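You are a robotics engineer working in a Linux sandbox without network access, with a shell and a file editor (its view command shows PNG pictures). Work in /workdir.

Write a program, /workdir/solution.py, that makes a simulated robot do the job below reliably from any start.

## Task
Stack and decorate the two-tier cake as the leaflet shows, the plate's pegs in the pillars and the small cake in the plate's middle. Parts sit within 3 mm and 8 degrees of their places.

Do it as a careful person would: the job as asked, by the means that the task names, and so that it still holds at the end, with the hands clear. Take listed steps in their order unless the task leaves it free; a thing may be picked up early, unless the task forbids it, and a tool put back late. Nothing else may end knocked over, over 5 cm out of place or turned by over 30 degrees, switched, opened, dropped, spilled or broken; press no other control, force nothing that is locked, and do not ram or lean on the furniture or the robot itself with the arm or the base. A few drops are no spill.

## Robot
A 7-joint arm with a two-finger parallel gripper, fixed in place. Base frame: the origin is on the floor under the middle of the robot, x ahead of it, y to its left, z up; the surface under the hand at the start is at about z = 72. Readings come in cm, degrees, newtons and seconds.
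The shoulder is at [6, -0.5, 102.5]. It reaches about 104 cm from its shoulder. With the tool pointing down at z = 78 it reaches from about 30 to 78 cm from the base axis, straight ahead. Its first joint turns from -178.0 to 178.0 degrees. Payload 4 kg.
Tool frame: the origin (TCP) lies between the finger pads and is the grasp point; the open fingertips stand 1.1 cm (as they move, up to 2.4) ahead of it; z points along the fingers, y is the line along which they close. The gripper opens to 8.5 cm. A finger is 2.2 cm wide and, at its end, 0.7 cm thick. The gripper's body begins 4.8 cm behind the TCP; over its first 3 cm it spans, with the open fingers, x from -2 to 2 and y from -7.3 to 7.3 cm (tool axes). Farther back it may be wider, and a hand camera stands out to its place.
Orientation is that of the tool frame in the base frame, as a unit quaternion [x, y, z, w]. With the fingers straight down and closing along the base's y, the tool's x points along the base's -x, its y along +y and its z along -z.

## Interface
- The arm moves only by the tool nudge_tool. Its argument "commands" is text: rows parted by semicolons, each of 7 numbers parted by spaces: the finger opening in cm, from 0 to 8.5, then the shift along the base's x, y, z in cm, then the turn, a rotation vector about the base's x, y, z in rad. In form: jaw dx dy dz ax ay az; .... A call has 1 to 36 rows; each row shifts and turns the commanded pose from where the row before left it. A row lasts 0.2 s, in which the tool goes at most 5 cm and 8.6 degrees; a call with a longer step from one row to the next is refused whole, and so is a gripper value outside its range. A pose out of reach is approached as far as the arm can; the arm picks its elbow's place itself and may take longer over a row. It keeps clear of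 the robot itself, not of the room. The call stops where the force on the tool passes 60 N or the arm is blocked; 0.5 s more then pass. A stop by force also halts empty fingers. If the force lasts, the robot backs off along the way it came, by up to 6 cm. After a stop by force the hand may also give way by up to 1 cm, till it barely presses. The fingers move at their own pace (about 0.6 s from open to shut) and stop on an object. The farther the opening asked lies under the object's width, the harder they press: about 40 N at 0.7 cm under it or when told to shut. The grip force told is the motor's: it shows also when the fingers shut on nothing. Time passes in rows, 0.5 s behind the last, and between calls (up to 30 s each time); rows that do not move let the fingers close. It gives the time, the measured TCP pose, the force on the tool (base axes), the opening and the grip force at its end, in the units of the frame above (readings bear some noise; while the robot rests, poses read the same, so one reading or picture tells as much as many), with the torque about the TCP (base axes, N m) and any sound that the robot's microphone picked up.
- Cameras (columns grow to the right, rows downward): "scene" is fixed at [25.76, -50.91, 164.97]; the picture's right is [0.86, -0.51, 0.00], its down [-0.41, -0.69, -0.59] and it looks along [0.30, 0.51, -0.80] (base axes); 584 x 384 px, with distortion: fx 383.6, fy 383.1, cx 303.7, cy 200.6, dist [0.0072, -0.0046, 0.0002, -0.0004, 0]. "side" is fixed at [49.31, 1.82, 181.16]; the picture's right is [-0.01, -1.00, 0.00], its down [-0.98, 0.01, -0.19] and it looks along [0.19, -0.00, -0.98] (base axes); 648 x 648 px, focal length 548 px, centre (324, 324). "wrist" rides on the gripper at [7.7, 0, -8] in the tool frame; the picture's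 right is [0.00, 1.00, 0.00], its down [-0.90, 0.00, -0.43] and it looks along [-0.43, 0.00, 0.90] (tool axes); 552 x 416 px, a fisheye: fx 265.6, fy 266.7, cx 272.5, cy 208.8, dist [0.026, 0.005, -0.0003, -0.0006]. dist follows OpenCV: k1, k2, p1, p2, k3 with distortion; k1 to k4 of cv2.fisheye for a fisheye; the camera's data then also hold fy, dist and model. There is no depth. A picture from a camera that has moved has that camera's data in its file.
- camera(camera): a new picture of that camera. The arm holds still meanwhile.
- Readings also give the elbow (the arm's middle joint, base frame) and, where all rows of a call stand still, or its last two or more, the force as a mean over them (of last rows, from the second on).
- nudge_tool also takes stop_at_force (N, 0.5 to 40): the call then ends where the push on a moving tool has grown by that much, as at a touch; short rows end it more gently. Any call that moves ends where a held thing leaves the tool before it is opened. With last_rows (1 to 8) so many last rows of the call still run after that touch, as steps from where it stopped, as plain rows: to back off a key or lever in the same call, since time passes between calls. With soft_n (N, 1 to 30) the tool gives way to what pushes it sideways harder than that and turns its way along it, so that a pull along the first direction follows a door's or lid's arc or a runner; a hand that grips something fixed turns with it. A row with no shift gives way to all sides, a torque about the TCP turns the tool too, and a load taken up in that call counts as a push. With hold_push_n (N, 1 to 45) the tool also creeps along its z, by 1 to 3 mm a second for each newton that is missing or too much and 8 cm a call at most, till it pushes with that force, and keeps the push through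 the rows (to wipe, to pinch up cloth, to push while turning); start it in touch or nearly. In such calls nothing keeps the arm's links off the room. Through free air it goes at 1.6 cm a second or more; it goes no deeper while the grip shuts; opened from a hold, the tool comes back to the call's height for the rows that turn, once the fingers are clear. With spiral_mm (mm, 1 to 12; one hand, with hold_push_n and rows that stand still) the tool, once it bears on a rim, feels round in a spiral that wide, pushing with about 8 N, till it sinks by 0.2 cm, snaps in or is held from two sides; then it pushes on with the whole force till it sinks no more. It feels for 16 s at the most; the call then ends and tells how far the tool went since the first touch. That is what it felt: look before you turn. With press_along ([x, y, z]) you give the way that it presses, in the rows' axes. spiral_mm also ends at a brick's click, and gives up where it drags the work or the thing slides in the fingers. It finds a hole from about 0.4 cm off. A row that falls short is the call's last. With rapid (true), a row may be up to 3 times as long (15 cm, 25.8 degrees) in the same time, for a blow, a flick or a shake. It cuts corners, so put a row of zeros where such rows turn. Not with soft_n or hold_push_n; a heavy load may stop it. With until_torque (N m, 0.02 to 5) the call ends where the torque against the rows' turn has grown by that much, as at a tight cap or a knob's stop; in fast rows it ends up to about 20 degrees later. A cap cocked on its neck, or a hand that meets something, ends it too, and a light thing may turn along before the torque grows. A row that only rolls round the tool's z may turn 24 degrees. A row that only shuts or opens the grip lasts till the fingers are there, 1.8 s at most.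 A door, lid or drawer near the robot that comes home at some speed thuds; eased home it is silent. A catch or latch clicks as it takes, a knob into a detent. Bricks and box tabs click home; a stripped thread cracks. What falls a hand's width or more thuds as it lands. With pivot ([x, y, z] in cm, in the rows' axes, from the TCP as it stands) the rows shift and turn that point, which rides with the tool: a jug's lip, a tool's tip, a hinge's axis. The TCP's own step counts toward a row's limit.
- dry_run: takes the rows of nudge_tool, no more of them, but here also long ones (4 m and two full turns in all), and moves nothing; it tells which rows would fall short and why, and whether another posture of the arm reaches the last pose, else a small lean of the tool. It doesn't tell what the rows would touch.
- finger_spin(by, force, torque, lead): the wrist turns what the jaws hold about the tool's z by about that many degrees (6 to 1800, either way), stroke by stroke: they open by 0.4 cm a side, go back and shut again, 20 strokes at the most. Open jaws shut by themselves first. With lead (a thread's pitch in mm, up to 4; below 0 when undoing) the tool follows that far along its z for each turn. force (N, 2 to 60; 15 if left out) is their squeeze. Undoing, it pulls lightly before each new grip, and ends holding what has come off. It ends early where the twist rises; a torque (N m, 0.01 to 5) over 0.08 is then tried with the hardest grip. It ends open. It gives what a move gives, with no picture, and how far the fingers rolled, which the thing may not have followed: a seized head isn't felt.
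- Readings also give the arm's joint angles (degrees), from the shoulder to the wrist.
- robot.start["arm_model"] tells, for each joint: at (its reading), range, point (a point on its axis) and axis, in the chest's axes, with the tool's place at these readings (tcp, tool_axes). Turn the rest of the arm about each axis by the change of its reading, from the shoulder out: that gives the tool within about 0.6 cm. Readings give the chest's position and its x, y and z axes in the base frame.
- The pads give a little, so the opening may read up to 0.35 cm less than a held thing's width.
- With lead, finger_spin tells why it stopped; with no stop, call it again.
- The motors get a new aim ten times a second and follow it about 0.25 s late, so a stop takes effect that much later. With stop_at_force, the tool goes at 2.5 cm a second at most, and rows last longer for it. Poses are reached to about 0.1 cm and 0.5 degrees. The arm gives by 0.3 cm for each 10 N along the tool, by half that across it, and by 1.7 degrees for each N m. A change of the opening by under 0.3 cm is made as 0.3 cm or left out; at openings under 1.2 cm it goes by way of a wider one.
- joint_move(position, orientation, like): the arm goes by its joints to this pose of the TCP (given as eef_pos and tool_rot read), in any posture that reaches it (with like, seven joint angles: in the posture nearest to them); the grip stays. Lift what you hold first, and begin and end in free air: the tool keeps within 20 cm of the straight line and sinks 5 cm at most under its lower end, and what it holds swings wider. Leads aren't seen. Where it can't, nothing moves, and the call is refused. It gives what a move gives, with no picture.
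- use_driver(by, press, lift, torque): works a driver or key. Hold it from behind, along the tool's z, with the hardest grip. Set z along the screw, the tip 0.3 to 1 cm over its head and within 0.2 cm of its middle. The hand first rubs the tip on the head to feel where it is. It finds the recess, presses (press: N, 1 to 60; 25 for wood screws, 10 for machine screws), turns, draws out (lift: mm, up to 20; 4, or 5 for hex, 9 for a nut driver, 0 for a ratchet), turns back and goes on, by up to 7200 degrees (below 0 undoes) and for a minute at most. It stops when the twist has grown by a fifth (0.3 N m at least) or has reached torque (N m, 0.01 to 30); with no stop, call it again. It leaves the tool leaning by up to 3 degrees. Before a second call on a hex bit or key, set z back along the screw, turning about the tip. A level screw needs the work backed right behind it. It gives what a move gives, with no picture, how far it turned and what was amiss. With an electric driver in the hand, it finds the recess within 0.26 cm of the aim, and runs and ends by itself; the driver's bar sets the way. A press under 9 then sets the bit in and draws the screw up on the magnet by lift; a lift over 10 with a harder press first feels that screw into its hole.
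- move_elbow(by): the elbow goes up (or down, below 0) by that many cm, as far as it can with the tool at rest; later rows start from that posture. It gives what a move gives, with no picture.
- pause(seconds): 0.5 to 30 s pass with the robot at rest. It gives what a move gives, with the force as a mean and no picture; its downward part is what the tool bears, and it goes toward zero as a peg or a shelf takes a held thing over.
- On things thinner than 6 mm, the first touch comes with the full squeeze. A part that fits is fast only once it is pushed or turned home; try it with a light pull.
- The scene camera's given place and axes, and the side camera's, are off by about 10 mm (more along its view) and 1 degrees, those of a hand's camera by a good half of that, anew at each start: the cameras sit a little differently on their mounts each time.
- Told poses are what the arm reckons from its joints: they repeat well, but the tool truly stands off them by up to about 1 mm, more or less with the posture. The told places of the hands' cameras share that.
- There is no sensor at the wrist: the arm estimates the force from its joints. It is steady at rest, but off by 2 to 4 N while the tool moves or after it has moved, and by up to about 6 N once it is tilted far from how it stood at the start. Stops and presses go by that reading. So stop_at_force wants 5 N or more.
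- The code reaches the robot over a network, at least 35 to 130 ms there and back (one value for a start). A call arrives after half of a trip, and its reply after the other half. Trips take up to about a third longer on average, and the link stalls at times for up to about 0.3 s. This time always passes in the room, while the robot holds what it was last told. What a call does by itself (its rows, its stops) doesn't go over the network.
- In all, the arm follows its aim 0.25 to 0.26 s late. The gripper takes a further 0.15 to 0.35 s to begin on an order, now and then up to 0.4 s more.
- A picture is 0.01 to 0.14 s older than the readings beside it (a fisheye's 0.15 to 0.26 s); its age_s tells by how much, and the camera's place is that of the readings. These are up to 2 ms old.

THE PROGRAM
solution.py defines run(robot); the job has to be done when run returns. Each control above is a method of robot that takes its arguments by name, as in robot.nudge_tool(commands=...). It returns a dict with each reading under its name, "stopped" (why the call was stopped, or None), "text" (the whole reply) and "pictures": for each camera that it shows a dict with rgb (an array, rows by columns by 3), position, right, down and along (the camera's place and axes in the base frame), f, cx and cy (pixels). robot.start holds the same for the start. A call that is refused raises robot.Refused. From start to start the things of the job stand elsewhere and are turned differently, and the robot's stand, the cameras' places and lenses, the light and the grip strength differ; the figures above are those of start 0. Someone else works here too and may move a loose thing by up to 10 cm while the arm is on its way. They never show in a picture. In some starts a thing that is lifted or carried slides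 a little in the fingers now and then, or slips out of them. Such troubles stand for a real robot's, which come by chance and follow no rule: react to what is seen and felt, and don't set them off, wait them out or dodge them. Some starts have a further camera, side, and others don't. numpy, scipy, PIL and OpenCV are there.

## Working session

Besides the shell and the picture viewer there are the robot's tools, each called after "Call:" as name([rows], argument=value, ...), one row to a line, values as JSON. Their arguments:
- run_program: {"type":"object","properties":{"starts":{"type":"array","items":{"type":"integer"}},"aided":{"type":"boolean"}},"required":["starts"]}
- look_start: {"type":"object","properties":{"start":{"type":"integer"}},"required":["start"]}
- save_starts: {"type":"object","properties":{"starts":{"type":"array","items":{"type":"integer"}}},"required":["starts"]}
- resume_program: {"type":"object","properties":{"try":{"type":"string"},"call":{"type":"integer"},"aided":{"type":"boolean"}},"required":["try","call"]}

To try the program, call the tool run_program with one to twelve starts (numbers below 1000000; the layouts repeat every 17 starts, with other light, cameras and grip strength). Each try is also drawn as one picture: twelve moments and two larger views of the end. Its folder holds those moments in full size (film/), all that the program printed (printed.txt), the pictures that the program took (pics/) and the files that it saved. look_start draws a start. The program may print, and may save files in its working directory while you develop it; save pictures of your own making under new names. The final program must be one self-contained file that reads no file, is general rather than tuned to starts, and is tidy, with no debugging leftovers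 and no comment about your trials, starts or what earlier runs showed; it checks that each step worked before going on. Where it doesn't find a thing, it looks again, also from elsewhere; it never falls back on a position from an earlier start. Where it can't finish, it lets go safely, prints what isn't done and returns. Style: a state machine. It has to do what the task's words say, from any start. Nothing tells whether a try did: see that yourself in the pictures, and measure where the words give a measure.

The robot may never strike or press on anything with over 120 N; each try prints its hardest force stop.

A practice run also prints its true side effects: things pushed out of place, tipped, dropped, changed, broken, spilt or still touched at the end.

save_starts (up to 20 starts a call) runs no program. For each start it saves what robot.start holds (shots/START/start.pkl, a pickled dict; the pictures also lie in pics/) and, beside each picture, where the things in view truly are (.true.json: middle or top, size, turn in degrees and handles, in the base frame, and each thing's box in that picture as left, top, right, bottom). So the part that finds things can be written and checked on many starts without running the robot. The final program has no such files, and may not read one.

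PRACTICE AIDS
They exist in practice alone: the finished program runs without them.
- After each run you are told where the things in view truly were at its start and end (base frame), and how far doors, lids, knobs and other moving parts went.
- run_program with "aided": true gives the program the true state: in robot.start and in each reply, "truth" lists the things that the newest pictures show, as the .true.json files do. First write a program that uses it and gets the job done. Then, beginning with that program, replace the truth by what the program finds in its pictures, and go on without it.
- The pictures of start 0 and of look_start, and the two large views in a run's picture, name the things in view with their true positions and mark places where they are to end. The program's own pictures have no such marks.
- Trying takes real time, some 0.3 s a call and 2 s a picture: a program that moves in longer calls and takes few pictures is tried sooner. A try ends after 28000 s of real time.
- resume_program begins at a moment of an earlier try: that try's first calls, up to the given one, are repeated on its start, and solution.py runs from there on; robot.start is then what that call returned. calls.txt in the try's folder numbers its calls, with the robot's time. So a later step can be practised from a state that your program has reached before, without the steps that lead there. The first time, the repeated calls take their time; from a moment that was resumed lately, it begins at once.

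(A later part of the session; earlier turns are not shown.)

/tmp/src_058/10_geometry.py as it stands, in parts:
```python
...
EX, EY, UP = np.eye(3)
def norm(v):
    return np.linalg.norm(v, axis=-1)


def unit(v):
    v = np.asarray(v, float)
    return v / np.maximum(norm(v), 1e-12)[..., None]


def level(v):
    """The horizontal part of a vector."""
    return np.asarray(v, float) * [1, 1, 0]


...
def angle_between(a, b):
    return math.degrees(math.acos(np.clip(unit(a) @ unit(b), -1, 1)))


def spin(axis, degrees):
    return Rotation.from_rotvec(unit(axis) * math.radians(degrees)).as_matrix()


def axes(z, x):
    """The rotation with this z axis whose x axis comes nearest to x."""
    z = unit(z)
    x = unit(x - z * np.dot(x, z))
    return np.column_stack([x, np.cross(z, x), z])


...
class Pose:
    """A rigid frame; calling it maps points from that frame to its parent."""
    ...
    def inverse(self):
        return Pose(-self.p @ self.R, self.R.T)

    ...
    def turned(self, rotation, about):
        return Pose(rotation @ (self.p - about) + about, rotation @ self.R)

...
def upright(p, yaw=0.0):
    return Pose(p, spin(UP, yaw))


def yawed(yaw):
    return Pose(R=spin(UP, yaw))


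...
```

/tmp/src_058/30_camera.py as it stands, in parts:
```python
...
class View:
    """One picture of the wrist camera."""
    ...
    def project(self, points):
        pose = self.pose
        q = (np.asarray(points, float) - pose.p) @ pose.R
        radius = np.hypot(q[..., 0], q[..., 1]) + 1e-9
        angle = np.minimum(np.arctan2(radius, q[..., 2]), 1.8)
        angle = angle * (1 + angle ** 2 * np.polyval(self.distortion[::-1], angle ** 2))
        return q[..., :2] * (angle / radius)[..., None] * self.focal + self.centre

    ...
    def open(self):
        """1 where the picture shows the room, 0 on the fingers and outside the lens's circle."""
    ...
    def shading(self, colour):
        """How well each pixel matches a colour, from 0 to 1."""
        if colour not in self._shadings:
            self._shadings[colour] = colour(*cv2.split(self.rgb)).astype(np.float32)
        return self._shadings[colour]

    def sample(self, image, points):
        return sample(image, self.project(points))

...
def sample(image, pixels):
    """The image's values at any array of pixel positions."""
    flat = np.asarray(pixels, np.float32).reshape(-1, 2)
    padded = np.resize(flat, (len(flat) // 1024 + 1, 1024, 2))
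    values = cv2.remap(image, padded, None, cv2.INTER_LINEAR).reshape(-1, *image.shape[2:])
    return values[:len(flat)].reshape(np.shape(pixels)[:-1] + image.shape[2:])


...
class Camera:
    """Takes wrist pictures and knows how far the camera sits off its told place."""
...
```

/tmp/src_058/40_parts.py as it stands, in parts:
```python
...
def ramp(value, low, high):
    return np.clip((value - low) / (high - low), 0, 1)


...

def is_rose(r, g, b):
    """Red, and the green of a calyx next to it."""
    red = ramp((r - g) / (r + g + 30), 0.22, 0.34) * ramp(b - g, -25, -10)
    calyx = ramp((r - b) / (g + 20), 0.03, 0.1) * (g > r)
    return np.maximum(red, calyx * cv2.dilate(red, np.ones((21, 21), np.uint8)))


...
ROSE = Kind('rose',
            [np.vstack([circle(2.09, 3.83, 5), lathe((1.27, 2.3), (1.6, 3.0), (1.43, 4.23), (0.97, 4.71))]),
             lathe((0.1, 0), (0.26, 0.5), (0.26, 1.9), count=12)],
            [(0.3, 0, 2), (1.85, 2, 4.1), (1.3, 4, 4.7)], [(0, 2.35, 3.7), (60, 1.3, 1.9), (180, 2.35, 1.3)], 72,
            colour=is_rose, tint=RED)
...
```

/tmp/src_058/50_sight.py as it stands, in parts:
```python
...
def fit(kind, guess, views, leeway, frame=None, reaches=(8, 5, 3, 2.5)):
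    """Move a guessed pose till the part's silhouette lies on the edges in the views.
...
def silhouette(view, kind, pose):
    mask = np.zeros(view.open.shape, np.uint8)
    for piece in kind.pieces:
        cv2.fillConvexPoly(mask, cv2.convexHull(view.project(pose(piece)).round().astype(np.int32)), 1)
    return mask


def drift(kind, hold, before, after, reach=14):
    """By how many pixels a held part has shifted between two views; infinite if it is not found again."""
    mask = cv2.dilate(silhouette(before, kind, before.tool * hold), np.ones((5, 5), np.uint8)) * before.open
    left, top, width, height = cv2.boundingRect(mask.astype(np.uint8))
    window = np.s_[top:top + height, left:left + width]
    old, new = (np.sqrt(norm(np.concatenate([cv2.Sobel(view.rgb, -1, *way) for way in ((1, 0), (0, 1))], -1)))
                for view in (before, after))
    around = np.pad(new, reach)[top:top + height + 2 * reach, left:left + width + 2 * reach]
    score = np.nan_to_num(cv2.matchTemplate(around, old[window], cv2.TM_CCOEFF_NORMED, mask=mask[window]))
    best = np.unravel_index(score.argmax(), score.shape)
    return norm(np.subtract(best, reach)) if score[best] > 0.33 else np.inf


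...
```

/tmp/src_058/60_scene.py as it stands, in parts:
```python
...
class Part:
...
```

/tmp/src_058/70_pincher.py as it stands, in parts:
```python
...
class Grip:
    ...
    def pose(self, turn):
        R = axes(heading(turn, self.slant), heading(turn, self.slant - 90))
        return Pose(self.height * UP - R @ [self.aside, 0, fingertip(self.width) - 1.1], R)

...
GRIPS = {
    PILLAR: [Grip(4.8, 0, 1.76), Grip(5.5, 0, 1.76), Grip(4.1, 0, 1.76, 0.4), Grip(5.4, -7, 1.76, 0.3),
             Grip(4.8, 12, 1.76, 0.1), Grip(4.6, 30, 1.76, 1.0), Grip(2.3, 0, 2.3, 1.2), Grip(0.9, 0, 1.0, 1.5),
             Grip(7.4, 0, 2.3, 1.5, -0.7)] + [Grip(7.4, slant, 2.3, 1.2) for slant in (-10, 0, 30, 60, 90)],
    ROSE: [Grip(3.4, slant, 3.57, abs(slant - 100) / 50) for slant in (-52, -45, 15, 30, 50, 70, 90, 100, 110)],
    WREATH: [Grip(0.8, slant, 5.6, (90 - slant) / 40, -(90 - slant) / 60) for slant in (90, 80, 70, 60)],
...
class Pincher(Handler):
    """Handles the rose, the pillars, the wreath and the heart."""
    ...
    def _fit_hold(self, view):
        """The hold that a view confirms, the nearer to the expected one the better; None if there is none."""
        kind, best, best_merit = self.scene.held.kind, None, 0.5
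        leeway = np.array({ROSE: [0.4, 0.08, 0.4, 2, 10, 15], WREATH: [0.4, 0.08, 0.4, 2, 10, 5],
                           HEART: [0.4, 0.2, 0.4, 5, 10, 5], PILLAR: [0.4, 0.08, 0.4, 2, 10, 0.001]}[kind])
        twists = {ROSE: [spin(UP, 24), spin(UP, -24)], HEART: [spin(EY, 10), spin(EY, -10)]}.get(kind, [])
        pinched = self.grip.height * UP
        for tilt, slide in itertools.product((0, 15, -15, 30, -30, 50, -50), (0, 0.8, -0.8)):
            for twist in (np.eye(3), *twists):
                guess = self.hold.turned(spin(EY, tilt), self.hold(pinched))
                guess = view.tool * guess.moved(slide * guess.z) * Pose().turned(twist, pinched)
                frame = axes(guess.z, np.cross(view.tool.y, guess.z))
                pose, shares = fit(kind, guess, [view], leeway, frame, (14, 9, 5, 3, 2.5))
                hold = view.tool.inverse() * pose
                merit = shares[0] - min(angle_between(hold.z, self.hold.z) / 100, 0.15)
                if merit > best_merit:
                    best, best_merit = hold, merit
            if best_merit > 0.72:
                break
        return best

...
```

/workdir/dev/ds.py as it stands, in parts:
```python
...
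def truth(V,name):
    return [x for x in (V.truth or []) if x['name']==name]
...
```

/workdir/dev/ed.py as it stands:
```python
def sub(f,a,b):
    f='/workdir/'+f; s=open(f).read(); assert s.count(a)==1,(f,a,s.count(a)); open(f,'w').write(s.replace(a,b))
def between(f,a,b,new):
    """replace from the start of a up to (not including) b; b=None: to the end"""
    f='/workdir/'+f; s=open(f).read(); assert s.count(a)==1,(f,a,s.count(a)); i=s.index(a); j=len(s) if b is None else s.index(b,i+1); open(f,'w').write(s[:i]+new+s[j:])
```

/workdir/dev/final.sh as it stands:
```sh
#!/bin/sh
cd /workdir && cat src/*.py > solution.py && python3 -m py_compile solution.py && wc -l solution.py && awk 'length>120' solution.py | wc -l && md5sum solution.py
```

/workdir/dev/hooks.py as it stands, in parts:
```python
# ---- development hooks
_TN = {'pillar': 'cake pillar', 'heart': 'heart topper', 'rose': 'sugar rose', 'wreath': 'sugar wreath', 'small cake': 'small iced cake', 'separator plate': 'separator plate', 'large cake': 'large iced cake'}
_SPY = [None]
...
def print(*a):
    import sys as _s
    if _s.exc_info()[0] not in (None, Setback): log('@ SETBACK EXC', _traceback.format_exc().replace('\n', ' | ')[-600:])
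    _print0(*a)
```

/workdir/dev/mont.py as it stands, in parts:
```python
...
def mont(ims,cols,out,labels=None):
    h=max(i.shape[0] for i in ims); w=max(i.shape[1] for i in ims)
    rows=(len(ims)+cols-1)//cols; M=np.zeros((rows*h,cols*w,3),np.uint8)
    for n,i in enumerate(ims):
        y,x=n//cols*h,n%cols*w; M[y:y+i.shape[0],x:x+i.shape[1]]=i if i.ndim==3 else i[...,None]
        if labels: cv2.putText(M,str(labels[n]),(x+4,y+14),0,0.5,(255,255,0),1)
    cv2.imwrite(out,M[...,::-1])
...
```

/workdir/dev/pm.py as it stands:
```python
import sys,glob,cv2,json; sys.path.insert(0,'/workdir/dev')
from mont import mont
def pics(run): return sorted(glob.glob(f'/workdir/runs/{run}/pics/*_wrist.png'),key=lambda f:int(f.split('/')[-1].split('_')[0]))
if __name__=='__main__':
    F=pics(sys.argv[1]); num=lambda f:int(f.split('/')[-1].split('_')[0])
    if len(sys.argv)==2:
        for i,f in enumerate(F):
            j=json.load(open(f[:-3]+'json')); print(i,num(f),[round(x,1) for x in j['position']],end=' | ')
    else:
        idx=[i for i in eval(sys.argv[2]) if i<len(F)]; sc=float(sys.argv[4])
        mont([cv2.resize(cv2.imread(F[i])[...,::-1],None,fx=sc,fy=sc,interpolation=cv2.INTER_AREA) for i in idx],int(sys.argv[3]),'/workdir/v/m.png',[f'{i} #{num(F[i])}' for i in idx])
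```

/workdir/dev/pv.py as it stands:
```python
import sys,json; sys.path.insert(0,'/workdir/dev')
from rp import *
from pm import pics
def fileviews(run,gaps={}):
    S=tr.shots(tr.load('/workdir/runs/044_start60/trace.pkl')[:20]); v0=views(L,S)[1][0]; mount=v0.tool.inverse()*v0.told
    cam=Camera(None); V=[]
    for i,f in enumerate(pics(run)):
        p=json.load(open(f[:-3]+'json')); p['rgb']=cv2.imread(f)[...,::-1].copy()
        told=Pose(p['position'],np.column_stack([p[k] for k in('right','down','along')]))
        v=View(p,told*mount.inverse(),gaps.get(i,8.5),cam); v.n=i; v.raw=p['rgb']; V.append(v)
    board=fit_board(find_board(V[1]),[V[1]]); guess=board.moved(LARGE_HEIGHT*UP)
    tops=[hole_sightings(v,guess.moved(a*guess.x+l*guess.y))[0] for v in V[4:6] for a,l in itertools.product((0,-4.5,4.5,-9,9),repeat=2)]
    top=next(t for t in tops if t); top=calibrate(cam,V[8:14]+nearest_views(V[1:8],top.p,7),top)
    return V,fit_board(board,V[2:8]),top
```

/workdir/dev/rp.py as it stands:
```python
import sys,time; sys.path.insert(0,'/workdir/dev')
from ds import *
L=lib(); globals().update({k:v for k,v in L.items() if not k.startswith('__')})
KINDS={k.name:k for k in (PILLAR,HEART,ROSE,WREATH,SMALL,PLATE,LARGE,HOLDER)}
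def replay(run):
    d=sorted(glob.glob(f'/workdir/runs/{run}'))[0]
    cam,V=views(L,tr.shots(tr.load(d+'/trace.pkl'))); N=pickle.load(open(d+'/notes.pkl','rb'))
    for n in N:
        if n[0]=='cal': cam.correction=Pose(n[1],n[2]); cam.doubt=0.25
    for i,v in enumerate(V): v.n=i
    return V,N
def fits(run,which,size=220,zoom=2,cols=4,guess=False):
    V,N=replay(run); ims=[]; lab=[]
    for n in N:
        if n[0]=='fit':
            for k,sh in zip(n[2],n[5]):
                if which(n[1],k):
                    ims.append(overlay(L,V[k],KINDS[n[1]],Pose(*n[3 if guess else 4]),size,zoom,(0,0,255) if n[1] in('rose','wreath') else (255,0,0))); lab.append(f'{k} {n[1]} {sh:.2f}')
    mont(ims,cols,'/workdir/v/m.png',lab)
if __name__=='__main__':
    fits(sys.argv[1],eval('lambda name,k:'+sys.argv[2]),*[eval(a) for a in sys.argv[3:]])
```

View /workdir/v/m.png

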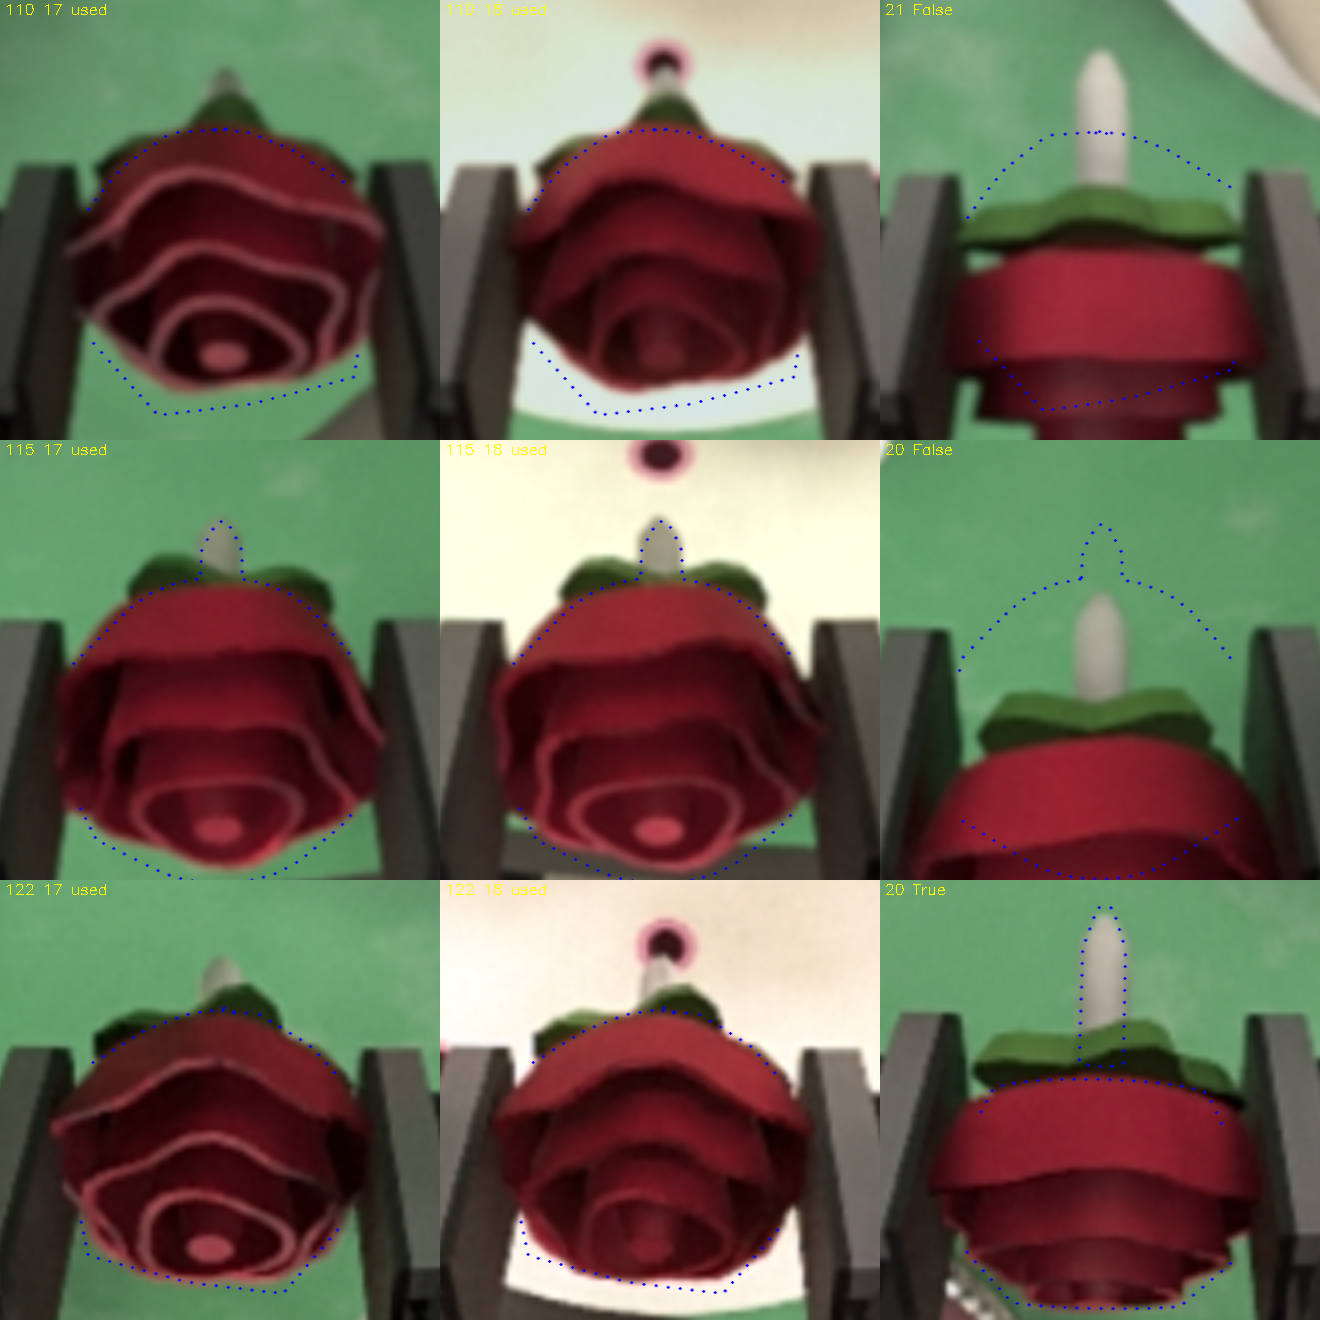

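```bash
cd /workdir; sed -n '/^class View/,/^class Camera/p' src/30_camera.py; cat > /tmp/mk.py <<'E'
import sys,re; sys.path.insert(0,'/workdir/dev')
from pv import *
D=[]
def vec(s): return np.array(s.split(),float)
for f in sorted(glob.glob('/workdir/runs/0[345]*/log.txt')):
    run=f.split('/')[-2]
    if int(run[:3])<34: continue
    T=[l for l in open(f) if l.startswith('@')]; V=None; last=None
    for i,l in enumerate(T):
        m=re.match(r'@   hold rose \[(.*?)\] z \[(.*?)\] x \[(.*?)\]',l)
        if m: last=m
        m=re.match(r'@ == measure rose .* pic (\d+)',l)
        if m and last:
            V=V or replay(run)[0]; v=V[int(m[1])]; R=axes(vec(last[2]),vec(last[3])); t=truth(v,'sugar rose')
            if t and v.tool.inverse()(t[0]['centre'])[2]<6: D.append((run,v,Pose(vec(last[1])-R[:,2]*ROSE.height/2,R),t[0]))
for r,after in (('056_start110',21),('057_start115',20),('058_start122',20)):
    V,board,top=fileviews(r,{i:3.5 for i in range(17,24)}); used=V[19].tool.inverse()*upright(top.p-1.9*UP,0)
    D+=[(r,V[17],used,None),(r+'a',V[after],used,None)]
pack=lambda v:({'rgb':v.raw,**{k:getattr(v,k) for k in ()}},)
import copy
out=[]
for run,v,h,t in D:
    d={k:((x.p,x.R,'P') if isinstance(x,Pose) else x) for k,x in v.__dict__.items() if k not in('camera','truth')}; c=v.camera.correction
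    out.append((run,d,(c.p,c.R),(h.p,h.R),t))
pickle.dump(out,open('/tmp/roses.pkl','wb')); print(len(out),out[0][1].keys())
E
python3 /tmp/mk.py
```

```text
class View:
    """One picture of the wrist camera."""

    def __init__(self, picture, tool, gap, camera):
        self.rgb = camera.balanced(cv2.GaussianBlur(picture['rgb'].astype(np.float32), (0, 0), 0.5))
        self.told = Pose(picture['position'], np.column_stack([picture[k] for k in ('right', 'down', 'along')]))
        self.focal = np.array([picture['f'], picture['fy']])
        self.centre = np.array([picture['cx'], picture['cy']])
        self.distortion = np.array(picture['dist'], float)
        self.tool, self.gap, self.camera = tool, gap, camera
        self._open, self._shadings = None, {}

    @property
    def pose(self):
        return self.told * self.camera.correction

    def project(self, points):
        pose = self.pose
        q = (np.asarray(points, float) - pose.p) @ pose.R
        radius = np.hypot(q[..., 0], q[..., 1]) + 1e-9
        angle = np.minimum(np.arctan2(radius, q[..., 2]), 1.8)
        angle = angle * (1 + angle ** 2 * np.polyval(self.distortion[::-1], angle ** 2))
        return q[..., :2] * (angle / radius)[..., None] * self.focal + self.centre

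    @property
    def open(self):
        """1 where the picture shows the room, 0 on the fingers and outside the lens's circle."""
        if self._open is None or self._open[0] is not self.camera.correction:
            rows, columns = np.indices(self.rgb.shape[:2])
            mask = (np.hypot(columns - self.centre[0], rows - self.centre[1]) < 1.08 * self.focal[0]).astype(np.float32)
            balls = finger_balls(self.gap)
            centres = self.tool(balls[:, :3])
            radii = self.focal[0] * (balls[:, 3] + self.camera.doubt) / norm(centres - self.pose.p)
            for pixel, radius in zip(self.project(centres), radii):
                cv2.circle(mask, tuple(int(value) for value in pixel), int(radius), 0, -1)
            self._open = self.camera.correction, mask
        return self._open[1]

    def shading(self, colour):
        """How well each pixel matches a colour, from 0 to 1."""
        if colour not in self._shadings:
            self._shadings[colour] = colour(*cv2.split(self.rgb)).astype(np.float32)
        return self._shadings[colour]

    def sample(self, image, points):
        return sample(image, self.project(points))

    def shows(self, points):
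        return self.sample(self.open, points) > 0.99


def sample(image, pixels):
    """The image's values at any array of pixel positions."""
    flat = np.asarray(pixels, np.float32).reshape(-1, 2)
    padded = np.resize(flat, (len(flat) // 1024 + 1, 1024, 2))
    values = cv2.remap(image, padded, None, cv2.INTER_LINEAR).reshape(-1, *image.shape[2:])
    return values[:len(flat)].reshape(np.shape(pixels)[:-1] + image.shape[2:])


def grid(pose, half_x, half_y, step):
    """Points of a pose's xy plane, in rows and columns."""
    x, y = (step * np.arange(-round(half / step), round(half / step) + 1) for half in (half_x, half_y))
    return pose.p + x[:, None, None] * pose.x + y[None, :, None] * pose.y


class Camera:
71 dict_keys(['rgb', 'told', 'focal', 'centre', 'distortion', 'tool', 'gap', '_open', '_shadings', 'name', 'raw', 'n'])
```

```bash
cd /workdir; cat > /tmp/rt.py <<'E'
import sys,types; sys.path.insert(0,'/workdir/dev')
from rp import *
def load():
    for run,d,c,h,t in pickle.load(open('/tmp/roses.pkl','rb')):
        v=View.__new__(View); v.__dict__.update({k:(Pose(*x[:2]) if isinstance(x,tuple) and len(x)==3 else x) for k,x in d.items()})
        v._open,v._shadings=None,{}; v.camera=Camera(None); v.camera.correction=Pose(*c); v.camera.doubt=0.25
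        yield run,v,Pose(*h),t
H=Pincher(None,types.SimpleNamespace(held=Part(ROSE,Pose())),None); H.grip=GRIPS[ROSE][5]
res={}
for i,(run,v,h,t) in enumerate(load()):
    H.hold=h; t0=time.time(); f=H._fit_hold(v)
    res[i]=(run,f and (f.p,f.R),f and angle_between((v.tool*f).z,UP),t and t['tilt'],time.time()-t0)
pickle.dump(res,open(sys.argv[1],'wb'))
E
OMP_NUM_THREADS=1 python3 /tmp/rt.py /tmp/old.pkl
python3 - <<'E'
import sys; sys.path.insert(0,'dev')
from ed import *
sub('src/50_sight.py',"def drift(kind,",'''def stray_spigot(view, rose):
    """How many pixels of a spigot show just beyond the silhouette of a rose at this pose."""
    mask = silhouette(view, ROSE, rose)
    beyond = cv2.dilate(mask, np.ones((41, 1), np.uint8)) > cv2.dilate(mask, np.ones((5, 5), np.uint8))
    middle = np.abs(np.arange(mask.shape[1]) - view.project(rose.p)[0]) < 12
    return (beyond * middle * view.open * view.shading(is_grey)).sum()


def drift(kind,''')
sub('src/40_parts.py',"def is_rose(",'''def is_grey(r, g, b):
    return 1 - ramp(np.abs(r - g) / (g + 20), 0.12, 0.22)


def is_rose(''')
f='src/70_pincher.py'
sub(f,"        for tilt, slide in itertools.product((0, 15, -15, 30, -30, 50, -50), (0, 0.8, -0.8)):\n",
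"        for tilt, slide in itertools.product((0, 15, -15, 30, -30, 50, -50, 70, -70), (0, 0.8, -0.8, 1.6)):\n")
sub(f,"""                if merit > best_merit:
""","""                if kind is ROSE:        # its round blossom alone hardly shows how it is tilted
                    merit -= min(stray_spigot(view, pose) / 100, 0.3)
                if merit > best_merit:
""")
E
OMP_NUM_THREADS=1 python3 /tmp/rt.py /tmp/new.pkl
cat > /tmp/cmp.py <<'E'
import pickle,numpy as np
np.set_printoptions(precision=2,suppress=True)
o,n=(pickle.load(open(f,'rb')) for f in('/tmp/old.pkl','/tmp/new.pkl'))
for i in o:
    a,b=o[i],n[i]
    if a[1] is None or b[1] is None or np.linalg.norm(a[1][0]-b[1][0])>0.05 or (a[3] is not None and abs(b[2]-b[3])>4):
        print(i,a[0],'true',a[3],'old',a[2] and round(a[2]),a[1] and a[1][0],'new',b[2] and round(b[2]),b[1] and b[1][0],'%.1fs'%b[4])
print(len(o))
E
python3 /tmp/cmp.py
```

```text
3 034_start3 true 0 old 13 [-0.25 -0.12  5.25] new 1 [ 0.7  -0.01  4.96] 1.3s
4 034_start3 true 47 old 45 [ 1.15 -0.02  3.78] new None None 1.1s
5 034_start3 true 60 old 61 [ 1.01 -0.04  5.32] new None None 1.4s
6 034_start3 true 42 old 50 [ 0.95 -0.01  5.51] new 50 [ 0.95 -0.01  5.51] 0.3s
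7 034_start3 true 43 old 52 [1.2  0.01 5.29] new 52 [1.2  0.01 5.29] 0.0s
8 034_start3 true 42 old 51 [1.14 0.01 5.33] new 51 [1.14 0.01 5.33] 0.0s
12 035_start0 true 0 old 0 [ 0.55 -0.04  4.95] new 2 [ 0.44 -0.04  5.01] 1.1s
17 036_start0 true 0 old 1 [ 0.52 -0.01  5.02] new 0 [ 0.56 -0.    4.99] 1.1s
20 036_start7 true 0 old 0 [0.54 0.05 4.98] new None None 1.1s
34 040_start47 true 0 old 0 [0.55 0.07 4.98] new None None 1.1s
42 042_start57 true 1 old 1 [0.51 0.06 4.99] new 1 [0.47 0.06 5.05] 1.0s
44 042_start59 true 1 old 1 [ 0.51 -0.03  4.89] new 1 [ 0.47 -0.03  4.93] 1.0s
46 044_start61 true 0 old 0 [0.56 0.05 4.99] new None None 1.1s
48 044_start63 true 0 old 0 [ 0.53 -0.04  4.93] new 0 [ 0.47 -0.05  5.  ] 1.0s
49 044_start63 true 2 old 2 [ 0.5  -0.03  5.12] new 1 [ 0.46 -0.03  5.16] 1.0s
57 053_start108 true 31 old 31 [ 0.71 -0.05  5.44] new 31 [ 0.67 -0.05  5.51] 1.0s
58 054_start102 true 122 old 129 [-1.66  0.06 -1.62] new 129 [-1.66  0.06 -1.62] 1.0s
59 054_start102 true 122 old 128 [-1.66  0.07 -1.67] new 128 [-1.66  0.07 -1.67] 0.0s
61 054_start102 true 122 old 128 [-1.67  0.03 -1.67] new 128 [-1.67  0.03 -1.67] 0.0s
62 055_start102 true 122 old 129 [-1.65  0.06 -1.58] new 129 [-1.65  0.06 -1.58] 1.1s
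64 059_start124 true 0 old 0 [ 0.58 -0.04  4.82] new 1 [ 0.53 -0.06  4.86] 0.0s
66 056_start110a true None old None None new None None 1.2s
69 058_start122 true None old 14 [-0.44  0.07  5.13] new 1 [0.58 0.02 4.85] 1.3s
70 058_start122a true None old 50 [1.77 0.05 3.37] new None None 1.0s
71
```

```bash
cd /workdir; cat > /tmp/g.py <<'E'
import re
exec(open('/tmp/rt.py').read().split('H=Pincher')[0])
o=pickle.load(open('/tmp/old.pkl','rb')); ims=[];lab=[]
for i,(run,v,h,t) in enumerate(load()):
    if i in (3,4,12,20,34,46,65,66,68,69,70,58):
        pose=v.tool*(Pose(*o[i][1]) if o[i][1] else h)
        mask = silhouette(v, ROSE, pose)
        beyond = cv2.dilate(mask, np.ones((41, 1), np.uint8)) > cv2.dilate(mask, np.ones((5, 5), np.uint8))
        middle = np.abs(np.arange(mask.shape[1]) - v.project(pose.p)[0]) < 12
        s=beyond*middle*v.open*v.shading(is_grey); im=v.rgb.copy(); im[...,2]=np.maximum(im[...,2],255*s); im[...,:2]*=(1-s)[...,None]
        im[(cv2.dilate(mask,np.ones((3,3),np.uint8))-mask)>0]=(255,255,0)
        ims.append(cv2.resize(np.clip(im[205:355,215:335],0,255).astype(np.uint8),None,fx=2.2,fy=2.2,interpolation=cv2.INTER_NEAREST)); lab.append(f'{i} {s.sum():.0f}')
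mont(ims,6,'/workdir/v/m.png',lab)
E
python3 /tmp/g.py
```

```text
(no output)
```

View /workdir/v/m.png

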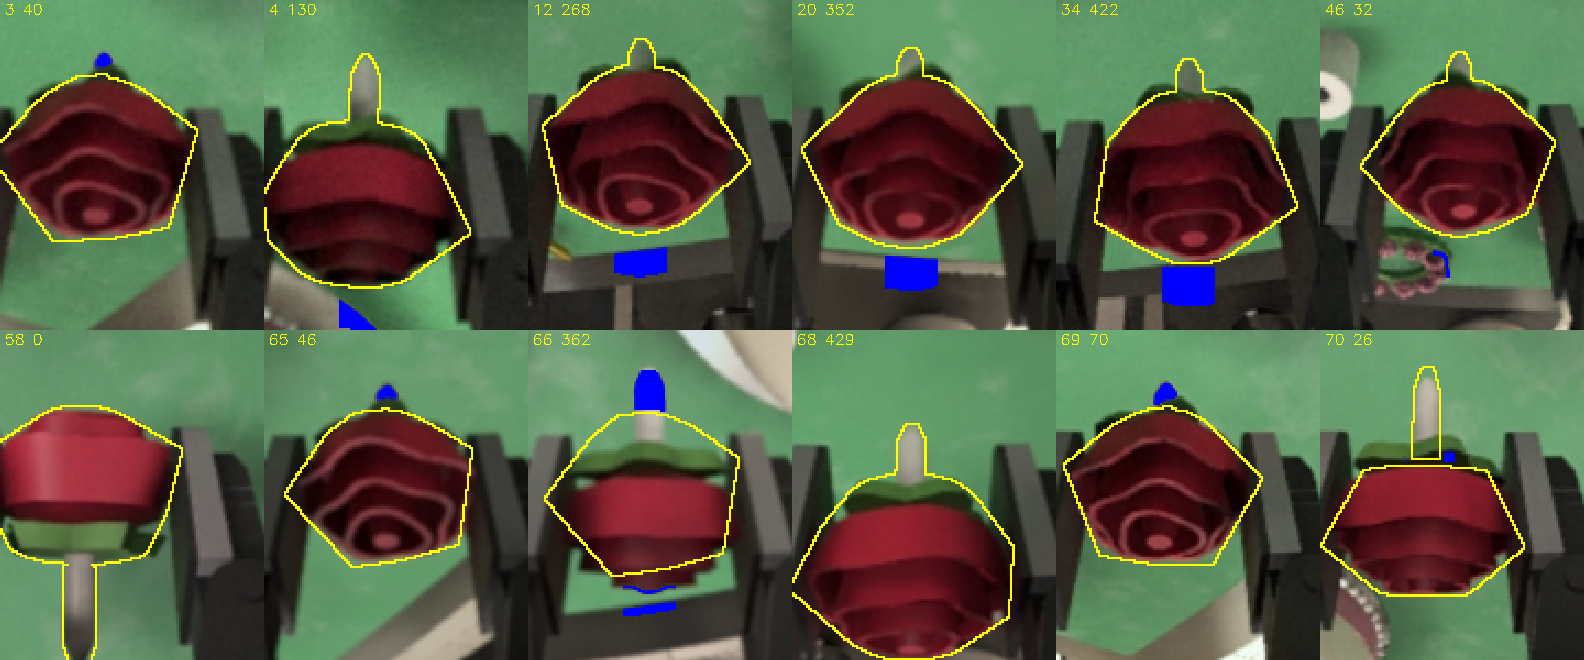

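```bash
cd /workdir; python3 - <<'E'
import sys; sys.path.insert(0,'dev')
from ed import *
between('src/50_sight.py',"def stray_spigot(","def drift(kind,",'''def stray_spigot(view, rose):
    """How many pixels of a spigot show just above the silhouette of a held rose at this pose."""
    top = cv2.boundingRect(silhouette(view, ROSE, rose))[1]
    middle = int(view.project(rose.p)[0])
    return (view.open * view.shading(is_grey))[max(top - 20, 0):max(top - 2, 0), middle - 12:middle + 13].sum()


''')
f='src/70_pincher.py'
sub(f,"self.scene.held.kind, None, 0.5\n","self.scene.held.kind, None, 0.0\n")
sub(f,"""                if kind is ROSE:        # its round blossom alone hardly shows how it is tilted
                    merit -= min(stray_spigot(view, pose) / 100, 0.3)
                if merit > best_merit:
                    best, best_merit = hold, merit
""","""                doubt = min(stray_spigot(view, pose) / 100, 0.4) if kind is ROSE else 0     # its blossom hides a tilt
                if merit > 0.5 and merit - doubt > best_merit:
                    best, best_merit = hold, merit - doubt
""")
E
OMP_NUM_THREADS=1 python3 /tmp/rt.py /tmp/new.pkl; python3 /tmp/cmp.py; python3 - <<'E'
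import pickle
n=pickle.load(open('/tmp/new.pkl','rb'))
for i in range(65,71): print(i,n[i][0],n[i][2],n[i][1] and n[i][1][0].round(2))
E
```

```text
3 034_start3 true 0 old 13 [-0.25 -0.12  5.25] new 1 [ 0.7  -0.01  4.96] 1.1s
6 034_start3 true 42 old 50 [ 0.95 -0.01  5.51] new 50 [ 0.95 -0.01  5.51] 0.3s
7 034_start3 true 43 old 52 [1.2  0.01 5.29] new 52 [1.2  0.01 5.29] 0.0s
8 034_start3 true 42 old 51 [1.14 0.01 5.33] new 51 [1.14 0.01 5.33] 0.0s
58 054_start102 true 122 old 129 [-1.66  0.06 -1.62] new 129 [-1.66  0.06 -1.62] 1.1s
59 054_start102 true 122 old 128 [-1.66  0.07 -1.67] new 128 [-1.66  0.07 -1.67] 0.0s
61 054_start102 true 122 old 128 [-1.67  0.03 -1.67] new 128 [-1.67  0.03 -1.67] 0.0s
62 055_start102 true 122 old 129 [-1.65  0.06 -1.58] new 129 [-1.65  0.06 -1.58] 1.0s
65 056_start110 true None old 15 [-0.66 -0.03  5.46] new 24 [2.   0.01 4.24] 1.0s
66 056_start110a true None old None None new 69 [2.05 0.   3.19] 1.0s
69 058_start122 true None old 14 [-0.44  0.07  5.13] new 1 [0.58 0.02 4.85] 1.0s
70 058_start122a true None old 50 [1.77 0.05 3.37] new 67 [1.91 0.07 3.04] 1.1s
71
65 056_start110 23.66626940406876 [2.   0.01 4.24]
66 056_start110a 69.09339992720274 [2.05 0.   3.19]
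67 057_start115 0.7642753873889312 [0.56 0.04 4.97]
68 057_start115a 2.4435741473858137 [0.69 0.05 3.13]
69 058_start122 1.4527718810481172 [0.58 0.02 4.85]
70 058_start122a 67.25058549767165 [1.91 0.07 3.04]
```

```bash
cd /workdir; cat > /tmp/g.py <<'E'
exec(open('/tmp/rt.py').read().split('H=Pincher')[0])
o=pickle.load(open('/tmp/new.pkl','rb')); ims=[];lab=[]
def show(v,pose,l):
    mask = silhouette(v, ROSE, pose); im=v.rgb.copy(); im[(cv2.dilate(mask,np.ones((3,3),np.uint8))-mask)>0]=(255,255,0)
    ims.append(cv2.resize(np.clip(im[205:355,215:335],0,255).astype(np.uint8),None,fx=2.2,fy=2.2,interpolation=cv2.INTER_NEAREST)); lab.append(l)
for i,(run,v,h,t) in enumerate(load()):
    if i in (65,66,68,69,70): show(v,v.tool*Pose(*o[i][1]),str(i))
    if i==65:
        for tilt in (0,-8,-15,-22,-30):
          for yaw in (0,24,-24):
            g=v.tool*h.turned(spin(EY,tilt),h(3.4*UP))*yawed(yaw)
            p,s=fit(ROSE,g,[v],np.array([0.4, 0.08, 0.4, 2, 10, 15]),axes(g.z,np.cross(v.tool.y,g.z)),(14,9,5,3,2.5))
            print(tilt,yaw,'share %.2f'%s[0],'stray %.0f'%stray_spigot(v,p),'tilt %.0f'%angle_between(p.z,UP),(v.tool.inverse()*p).p)
            if tilt==-15 and yaw==0: show(v,p,'65 alt')
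mont(ims,6,'/workdir/v/m.png',lab)
E
python3 /tmp/g.py
```

```text
0 0 share 0.91 stray 46 tilt 15 [-0.66 -0.03  5.46]
0 24 share 0.80 stray 46 tilt 13 [-0.39  0.    5.23]
0 -24 share 0.84 stray 46 tilt 15 [-0.5  -0.04  5.32]
-8 0 share 0.87 stray 46 tilt 16 [-0.72 -0.04  5.48]
-8 24 share 0.80 stray 46 tilt 15 [-0.53  0.04  5.26]
-8 -24 share 0.80 stray 46 tilt 16 [-0.67 -0.07  5.4 ]
-15 0 share 0.85 stray 46 tilt 15 [-0.65 -0.04  5.44]
-15 24 share 0.76 stray 46 tilt 15 [-0.55  0.11  5.25]
-15 -24 share 0.80 stray 46 tilt 18 [-0.69 -0.14  5.34]
-22 0 share 0.85 stray 46 tilt 16 [-0.68 -0.07  5.45]
-22 24 share 0.74 stray 46 tilt 18 [-0.75  0.1   5.28]
-22 -24 share 0.85 stray 46 tilt 17 [-0.7  -0.14  5.43]
-30 0 share 0.73 stray 35 tilt 30 [-1.7  -0.04  5.56]
-30 24 share 0.69 stray 46 tilt 23 [-1.19  0.15  5.41]
-30 -24 share 0.54 stray 4 tilt 31 [-1.59 -0.13  5.39]
```

View /workdir/v/m.png

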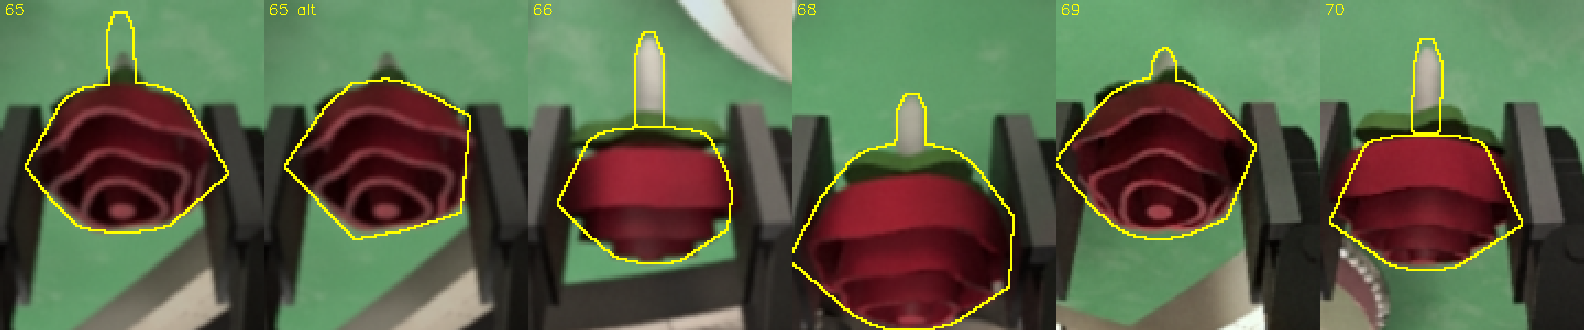

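```bash
cd /workdir; python3 - <<'E'
import sys; sys.path.insert(0,'dev')
from ed import *
between('src/50_sight.py',"def stray_spigot(","def drift(kind,",'''def tip_matched(view, rose):
    """A held rose's pose, turned between the pads till its tip is where it shows; the blossom hardly tells that."""
    poses = [rose.turned(spin(view.tool.y, turn), rose(3.3 * UP)) for turn in np.arange(-25, 25, 0.5)]
    tips = np.array([pose.p for pose in poses])
    grey, green = (view.sample(view.shading(colour), tips) > 0.5 for colour in (is_grey, is_green))
    ends = [index for index in np.flatnonzero(grey)[::-1] if grey[index - 3:index].all() and index > 3
            and green[index + 3:index + 9].sum() == 6]
    return poses[ends[0]] if ends else rose


''')
f='src/70_pincher.py'
sub(f,"self.scene.held.kind, None, 0.0\n","self.scene.held.kind, None, 0.5\n")
sub(f,"""                doubt = min(stray_spigot(view, pose) / 100, 0.4) if kind is ROSE else 0     # its blossom hides a tilt
                if merit > 0.5 and merit - doubt > best_merit:
                    best, best_merit = hold, merit - doubt
            if best_merit > 0.72:
                break
        return best
""","""                if merit > best_merit:
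                    best, best_merit = hold, merit
            if best_merit > 0.72:
                break
        if best and kind is ROSE:
            pose = tip_matched(view, view.tool * best)
            pose = fit(ROSE, pose, [view], np.array([0.3, 0.08, 0.3, 1, 0.3, 15]), view.tool.R, (4, 2.5))[0]
            best = view.tool.inverse() * tip_matched(view, pose)
        return best
""")
E
OMP_NUM_THREADS=1 python3 /tmp/rt.py /tmp/new.pkl; cat > /tmp/cmp2.py <<'E'
exec(open('/tmp/rt.py').read().split('H=Pincher')[0])
R={k:pickle.load(open(f'/tmp/{k}.pkl','rb')) for k in('old','new')}; E={'old':[],'new':[]}; S={'old':[],'new':[]}
for i,(run,v,h,t) in enumerate(load()):
    s=''
    for k in R:
        if R[k][i][1] is None: s+=f' {k} None'; continue
        p=v.tool*Pose(*R[k][i][1]); s+=f' {k} tilt {angle_between(p.z,UP):.0f} tip {R[k][i][1][0]}'
        if t and t['tilt']<=1: E[k].append([(p.p-t['centre'])@unit(level(v.tool.x)),(p.p-t['centre'])@v.tool.y,p.p[2]+2.355-t['centre'][2],angle_between(p.z,UP)])
    if not t or t['tilt']>1 or abs(E['new'][-1][0])>0.15: print(i,run,t and t['tilt'],s)
for k in E: e=np.array(E[k]); print(k,len(e),'mean',e.mean(0),'sd',e.std(0),'max',np.abs(e).max(0))
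E
python3 /tmp/cmp2.py
```

```text
3 034_start3 0  old tilt 13 tip [-0.25 -0.12  5.25] new tilt 1 tip [ 0.61 -0.07  5.04]
4 034_start3 47  old tilt 45 tip [ 1.15 -0.02  3.78] new tilt 40 tip [ 1.29 -0.02  3.62]
5 034_start3 60  old tilt 61 tip [ 1.01 -0.04  5.32] new tilt 100 tip [2.75 0.01 3.68]
6 034_start3 42  old tilt 50 tip [ 0.95 -0.01  5.51] new tilt 50 tip [0.97 0.01 5.48]
7 034_start3 43  old tilt 52 tip [1.2  0.01 5.29] new tilt 49 tip [ 0.99 -0.01  5.46]
8 034_start3 42  old tilt 51 tip [1.14 0.01 5.33] new tilt 49 tip [ 0.95 -0.    5.47]
9 034_start3 60  old tilt 60 tip [-3.35 -0.04  3.21] new tilt 60 tip [-3.34  0.02  3.2 ]
11 034_start6 31  old tilt 33 tip [ 0.69 -0.    5.18] new tilt 33 tip [ 0.7  -0.02  5.21]
12 035_start0 0  old tilt 0 tip [ 0.55 -0.04  4.95] new tilt 1 tip [ 0.5  -0.05  4.98]
13 035_start7 0  old tilt 2 tip [0.6  0.09 5.  ] new tilt 2 tip [0.58 0.1  4.99]
14 035_start7 3  old tilt 3 tip [0.57 0.06 5.38] new tilt 3 tip [0.54 0.05 5.38]
20 036_start7 0  old tilt 0 tip [0.54 0.05 4.98] new tilt 0 tip [0.54 0.05 5.  ]
24 039_start12 0  old tilt 0 tip [ 0.61 -0.03  4.86] new tilt 0 tip [ 0.59 -0.04  4.88]
26 039_start15 30  old tilt 30 tip [0.52 0.02 5.03] new tilt 32 tip [0.55 0.03 5.09]
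28 039_start16 30  old tilt 31 tip [0.6  0.01 5.07] new tilt 31 tip [0.61 0.01 5.09]
31 040_start34 0  old tilt 1 tip [ 0.59 -0.    5.03] new tilt 7 tip [0.12 0.   5.15]
36 042_start51 0  old tilt 1 tip [0.52 0.03 5.03] new tilt 1 tip [0.52 0.03 5.04]
37 042_start52 0  old tilt 0 tip [ 0.52 -0.02  4.92] new tilt 0 tip [ 0.49 -0.02  4.92]
40 042_start55 61  old tilt 60 tip [-3.54  0.03  2.26] new tilt 60 tip [-3.53  0.03  2.26]
49 044_start63 2  old tilt 2 tip [ 0.5  -0.03  5.12] new tilt 1 tip [ 0.51 -0.03  5.12]
52 044_start66 28  old tilt 27 tip [0.48 0.06 5.02] new tilt 30 tip [0.59 0.12 5.08]
53 044_start67 30  old tilt 30 tip [ 0.54 -0.    5.02] new tilt 32 tip [0.65 0.01 5.  ]
54 044_start76 0  old tilt 0 tip [0.53 0.03 4.93] new tilt 1 tip [0.57 0.04 4.93]
55 053_start101 30  old tilt 31 tip [0.57 0.02 5.04] new tilt 32 tip [0.62 0.01 5.06]
57 053_start108 31  old tilt 31 tip [ 0.71 -0.05  5.44] new tilt 33 tip [ 0.83 -0.04  5.4 ]
58 054_start102 122  old tilt 129 tip [-1.66  0.06 -1.62] new tilt 145 tip [-0.84  0.12 -1.99]
59 054_start102 122  old tilt 128 tip [-1.66  0.07 -1.67] new tilt 148 tip [-0.59  0.13 -2.13]
60 054_start102 122  old tilt 126 tip [-1.72  0.04 -1.68] new tilt 126 tip [-1.72  0.04 -1.68]
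61 054_start102 122  old tilt 128 tip [-1.67  0.03 -1.67] new tilt 149 tip [-0.53  0.1  -2.15]
62 055_start102 122  old tilt 129 tip [-1.65  0.06 -1.58] new tilt 143 tip [-0.91  0.11 -1.9 ]
63 055_start102 61  old tilt 58 tip [-3.32 -0.04  3.33] new tilt 58 tip [-3.31 -0.09  3.32]
65 056_start110 None  old tilt 15 tip [-0.66 -0.03  5.46] new tilt 1 tip [0.39 0.01 5.21]
66 056_start110a None  old None new tilt 55 tip [1.76 0.02 3.71]
67 057_start115 None  old tilt 1 tip [0.56 0.04 4.97] new tilt 1 tip [0.53 0.04 4.98]
68 057_start115a None  old tilt 2 tip [0.69 0.05 3.13] new tilt 3 tip [0.76 0.04 3.11]
69 058_start122 None  old tilt 14 tip [-0.44  0.07  5.13] new tilt 2 tip [0.57 0.05 4.92]
70 058_start122a None  old tilt 50 tip [1.77 0.05 3.37] new tilt 44 tip [1.4  0.05 3.73]
old 43 mean [-0.1  -0.   -0.04  1.11] sd [0.16 0.05 0.09 1.93] max [ 1.04  0.1   0.21 12.94]
new 43 mean [-0.09  0.   -0.04  1.12] sd [0.11 0.05 0.09 1.11] max [0.58 0.1  0.21 6.52]
```

```bash
cd /workdir; python3 - <<'E'
import sys; sys.path.insert(0,'dev')
from ed import *
between('src/50_sight.py',"def tip_matched(","def drift(kind,",'''def hides_tip(view, rose):
    """Whether the blossom of a rose at this pose would hide its spigot; its outline then hardly tells its tilt."""
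    blossom = cv2.convexHull(view.project(rose(ROSE.pieces[0])).astype(np.float32))
    return cv2.pointPolygonTest(blossom, view.project(rose.p).tolist(), True) > -3


def tip_matched(view, rose):
    """A held rose's pose, turned between the pads till its tip is where one shows against the board."""
    poses = [rose.turned(spin(view.tool.y, turn), rose(3.3 * UP)) for turn in np.arange(-8, 25, 0.5)]
    tips = np.array([pose.p for pose in poses])
    grey, green = (view.sample(view.shading(colour), tips) > 0.5 for colour in (is_grey, is_green))
    ends = [index for index in range(3, len(poses) - 9)
            if grey[index - 3:index + 1].all() and green[index + 3:index + 9].all()]
    return poses[ends[-1]] if ends else rose


''')
sub('src/70_pincher.py',"        if best and kind is ROSE:\n","        if best and kind is ROSE and hides_tip(view, view.tool * best):\n")
E
OMP_NUM_THREADS=1 python3 /tmp/rt.py /tmp/new.pkl; python3 /tmp/cmp.py; python3 /tmp/cmp2.py | tail -2; sh dev/final.sh; diff <(cat /tmp/src_058/*.py) solution.py | grep -c '^[<>]'
```

```text
3 034_start3 true 0 old 13 [-0.25 -0.12  5.25] new 1 [ 0.61 -0.07  5.04] 0.3s
4 034_start3 true 47 old 45 [ 1.15 -0.02  3.78] new 20 [0.03 0.   3.96] 1.0s
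6 034_start3 true 42 old 50 [ 0.95 -0.01  5.51] new 50 [ 0.95 -0.01  5.51] 0.3s
7 034_start3 true 43 old 52 [1.2  0.01 5.29] new 52 [1.2  0.01 5.29] 0.0s
8 034_start3 true 42 old 51 [1.14 0.01 5.33] new 51 [1.14 0.01 5.33] 0.0s
9 034_start3 true 60 old 60 [-3.35 -0.04  3.21] new 60 [-3.34  0.02  3.2 ] 0.0s
58 054_start102 true 122 old 129 [-1.66  0.06 -1.62] new 129 [-1.66  0.06 -1.62] 1.0s
59 054_start102 true 122 old 128 [-1.66  0.07 -1.67] new 128 [-1.66  0.07 -1.67] 0.0s
61 054_start102 true 122 old 128 [-1.67  0.03 -1.67] new 128 [-1.67  0.03 -1.67] 0.0s
62 055_start102 true 122 old 129 [-1.65  0.06 -1.58] new 129 [-1.65  0.06 -1.58] 1.1s
63 055_start102 true 61 old 58 [-3.32 -0.04  3.33] new 58 [-3.31 -0.09  3.32] 0.1s
65 056_start110 true None old 15 [-0.66 -0.03  5.46] new 1 [0.39 0.01 5.21] 0.0s
66 056_start110a true None old None None new 69 [2.05 0.   3.19] 1.1s
69 058_start122 true None old 14 [-0.44  0.07  5.13] new 2 [0.57 0.05 4.92] 0.0s
70 058_start122a true None old 50 [1.77 0.05 3.37] new 67 [1.91 0.07 3.04] 1.0s
71
old 43 mean [-0.1  -0.   -0.04  1.11] sd [0.16 0.05 0.09 1.93] max [ 1.04  0.1   0.21 12.94]
new 43 mean [-0.08 -0.   -0.04  0.83] sd [0.07 0.05 0.09 0.63] max [0.24 0.1  0.21 2.84]
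2505 solution.py
0
c1faa6b0a4d052b96117f21ec441b9ed  solution.py
99
```

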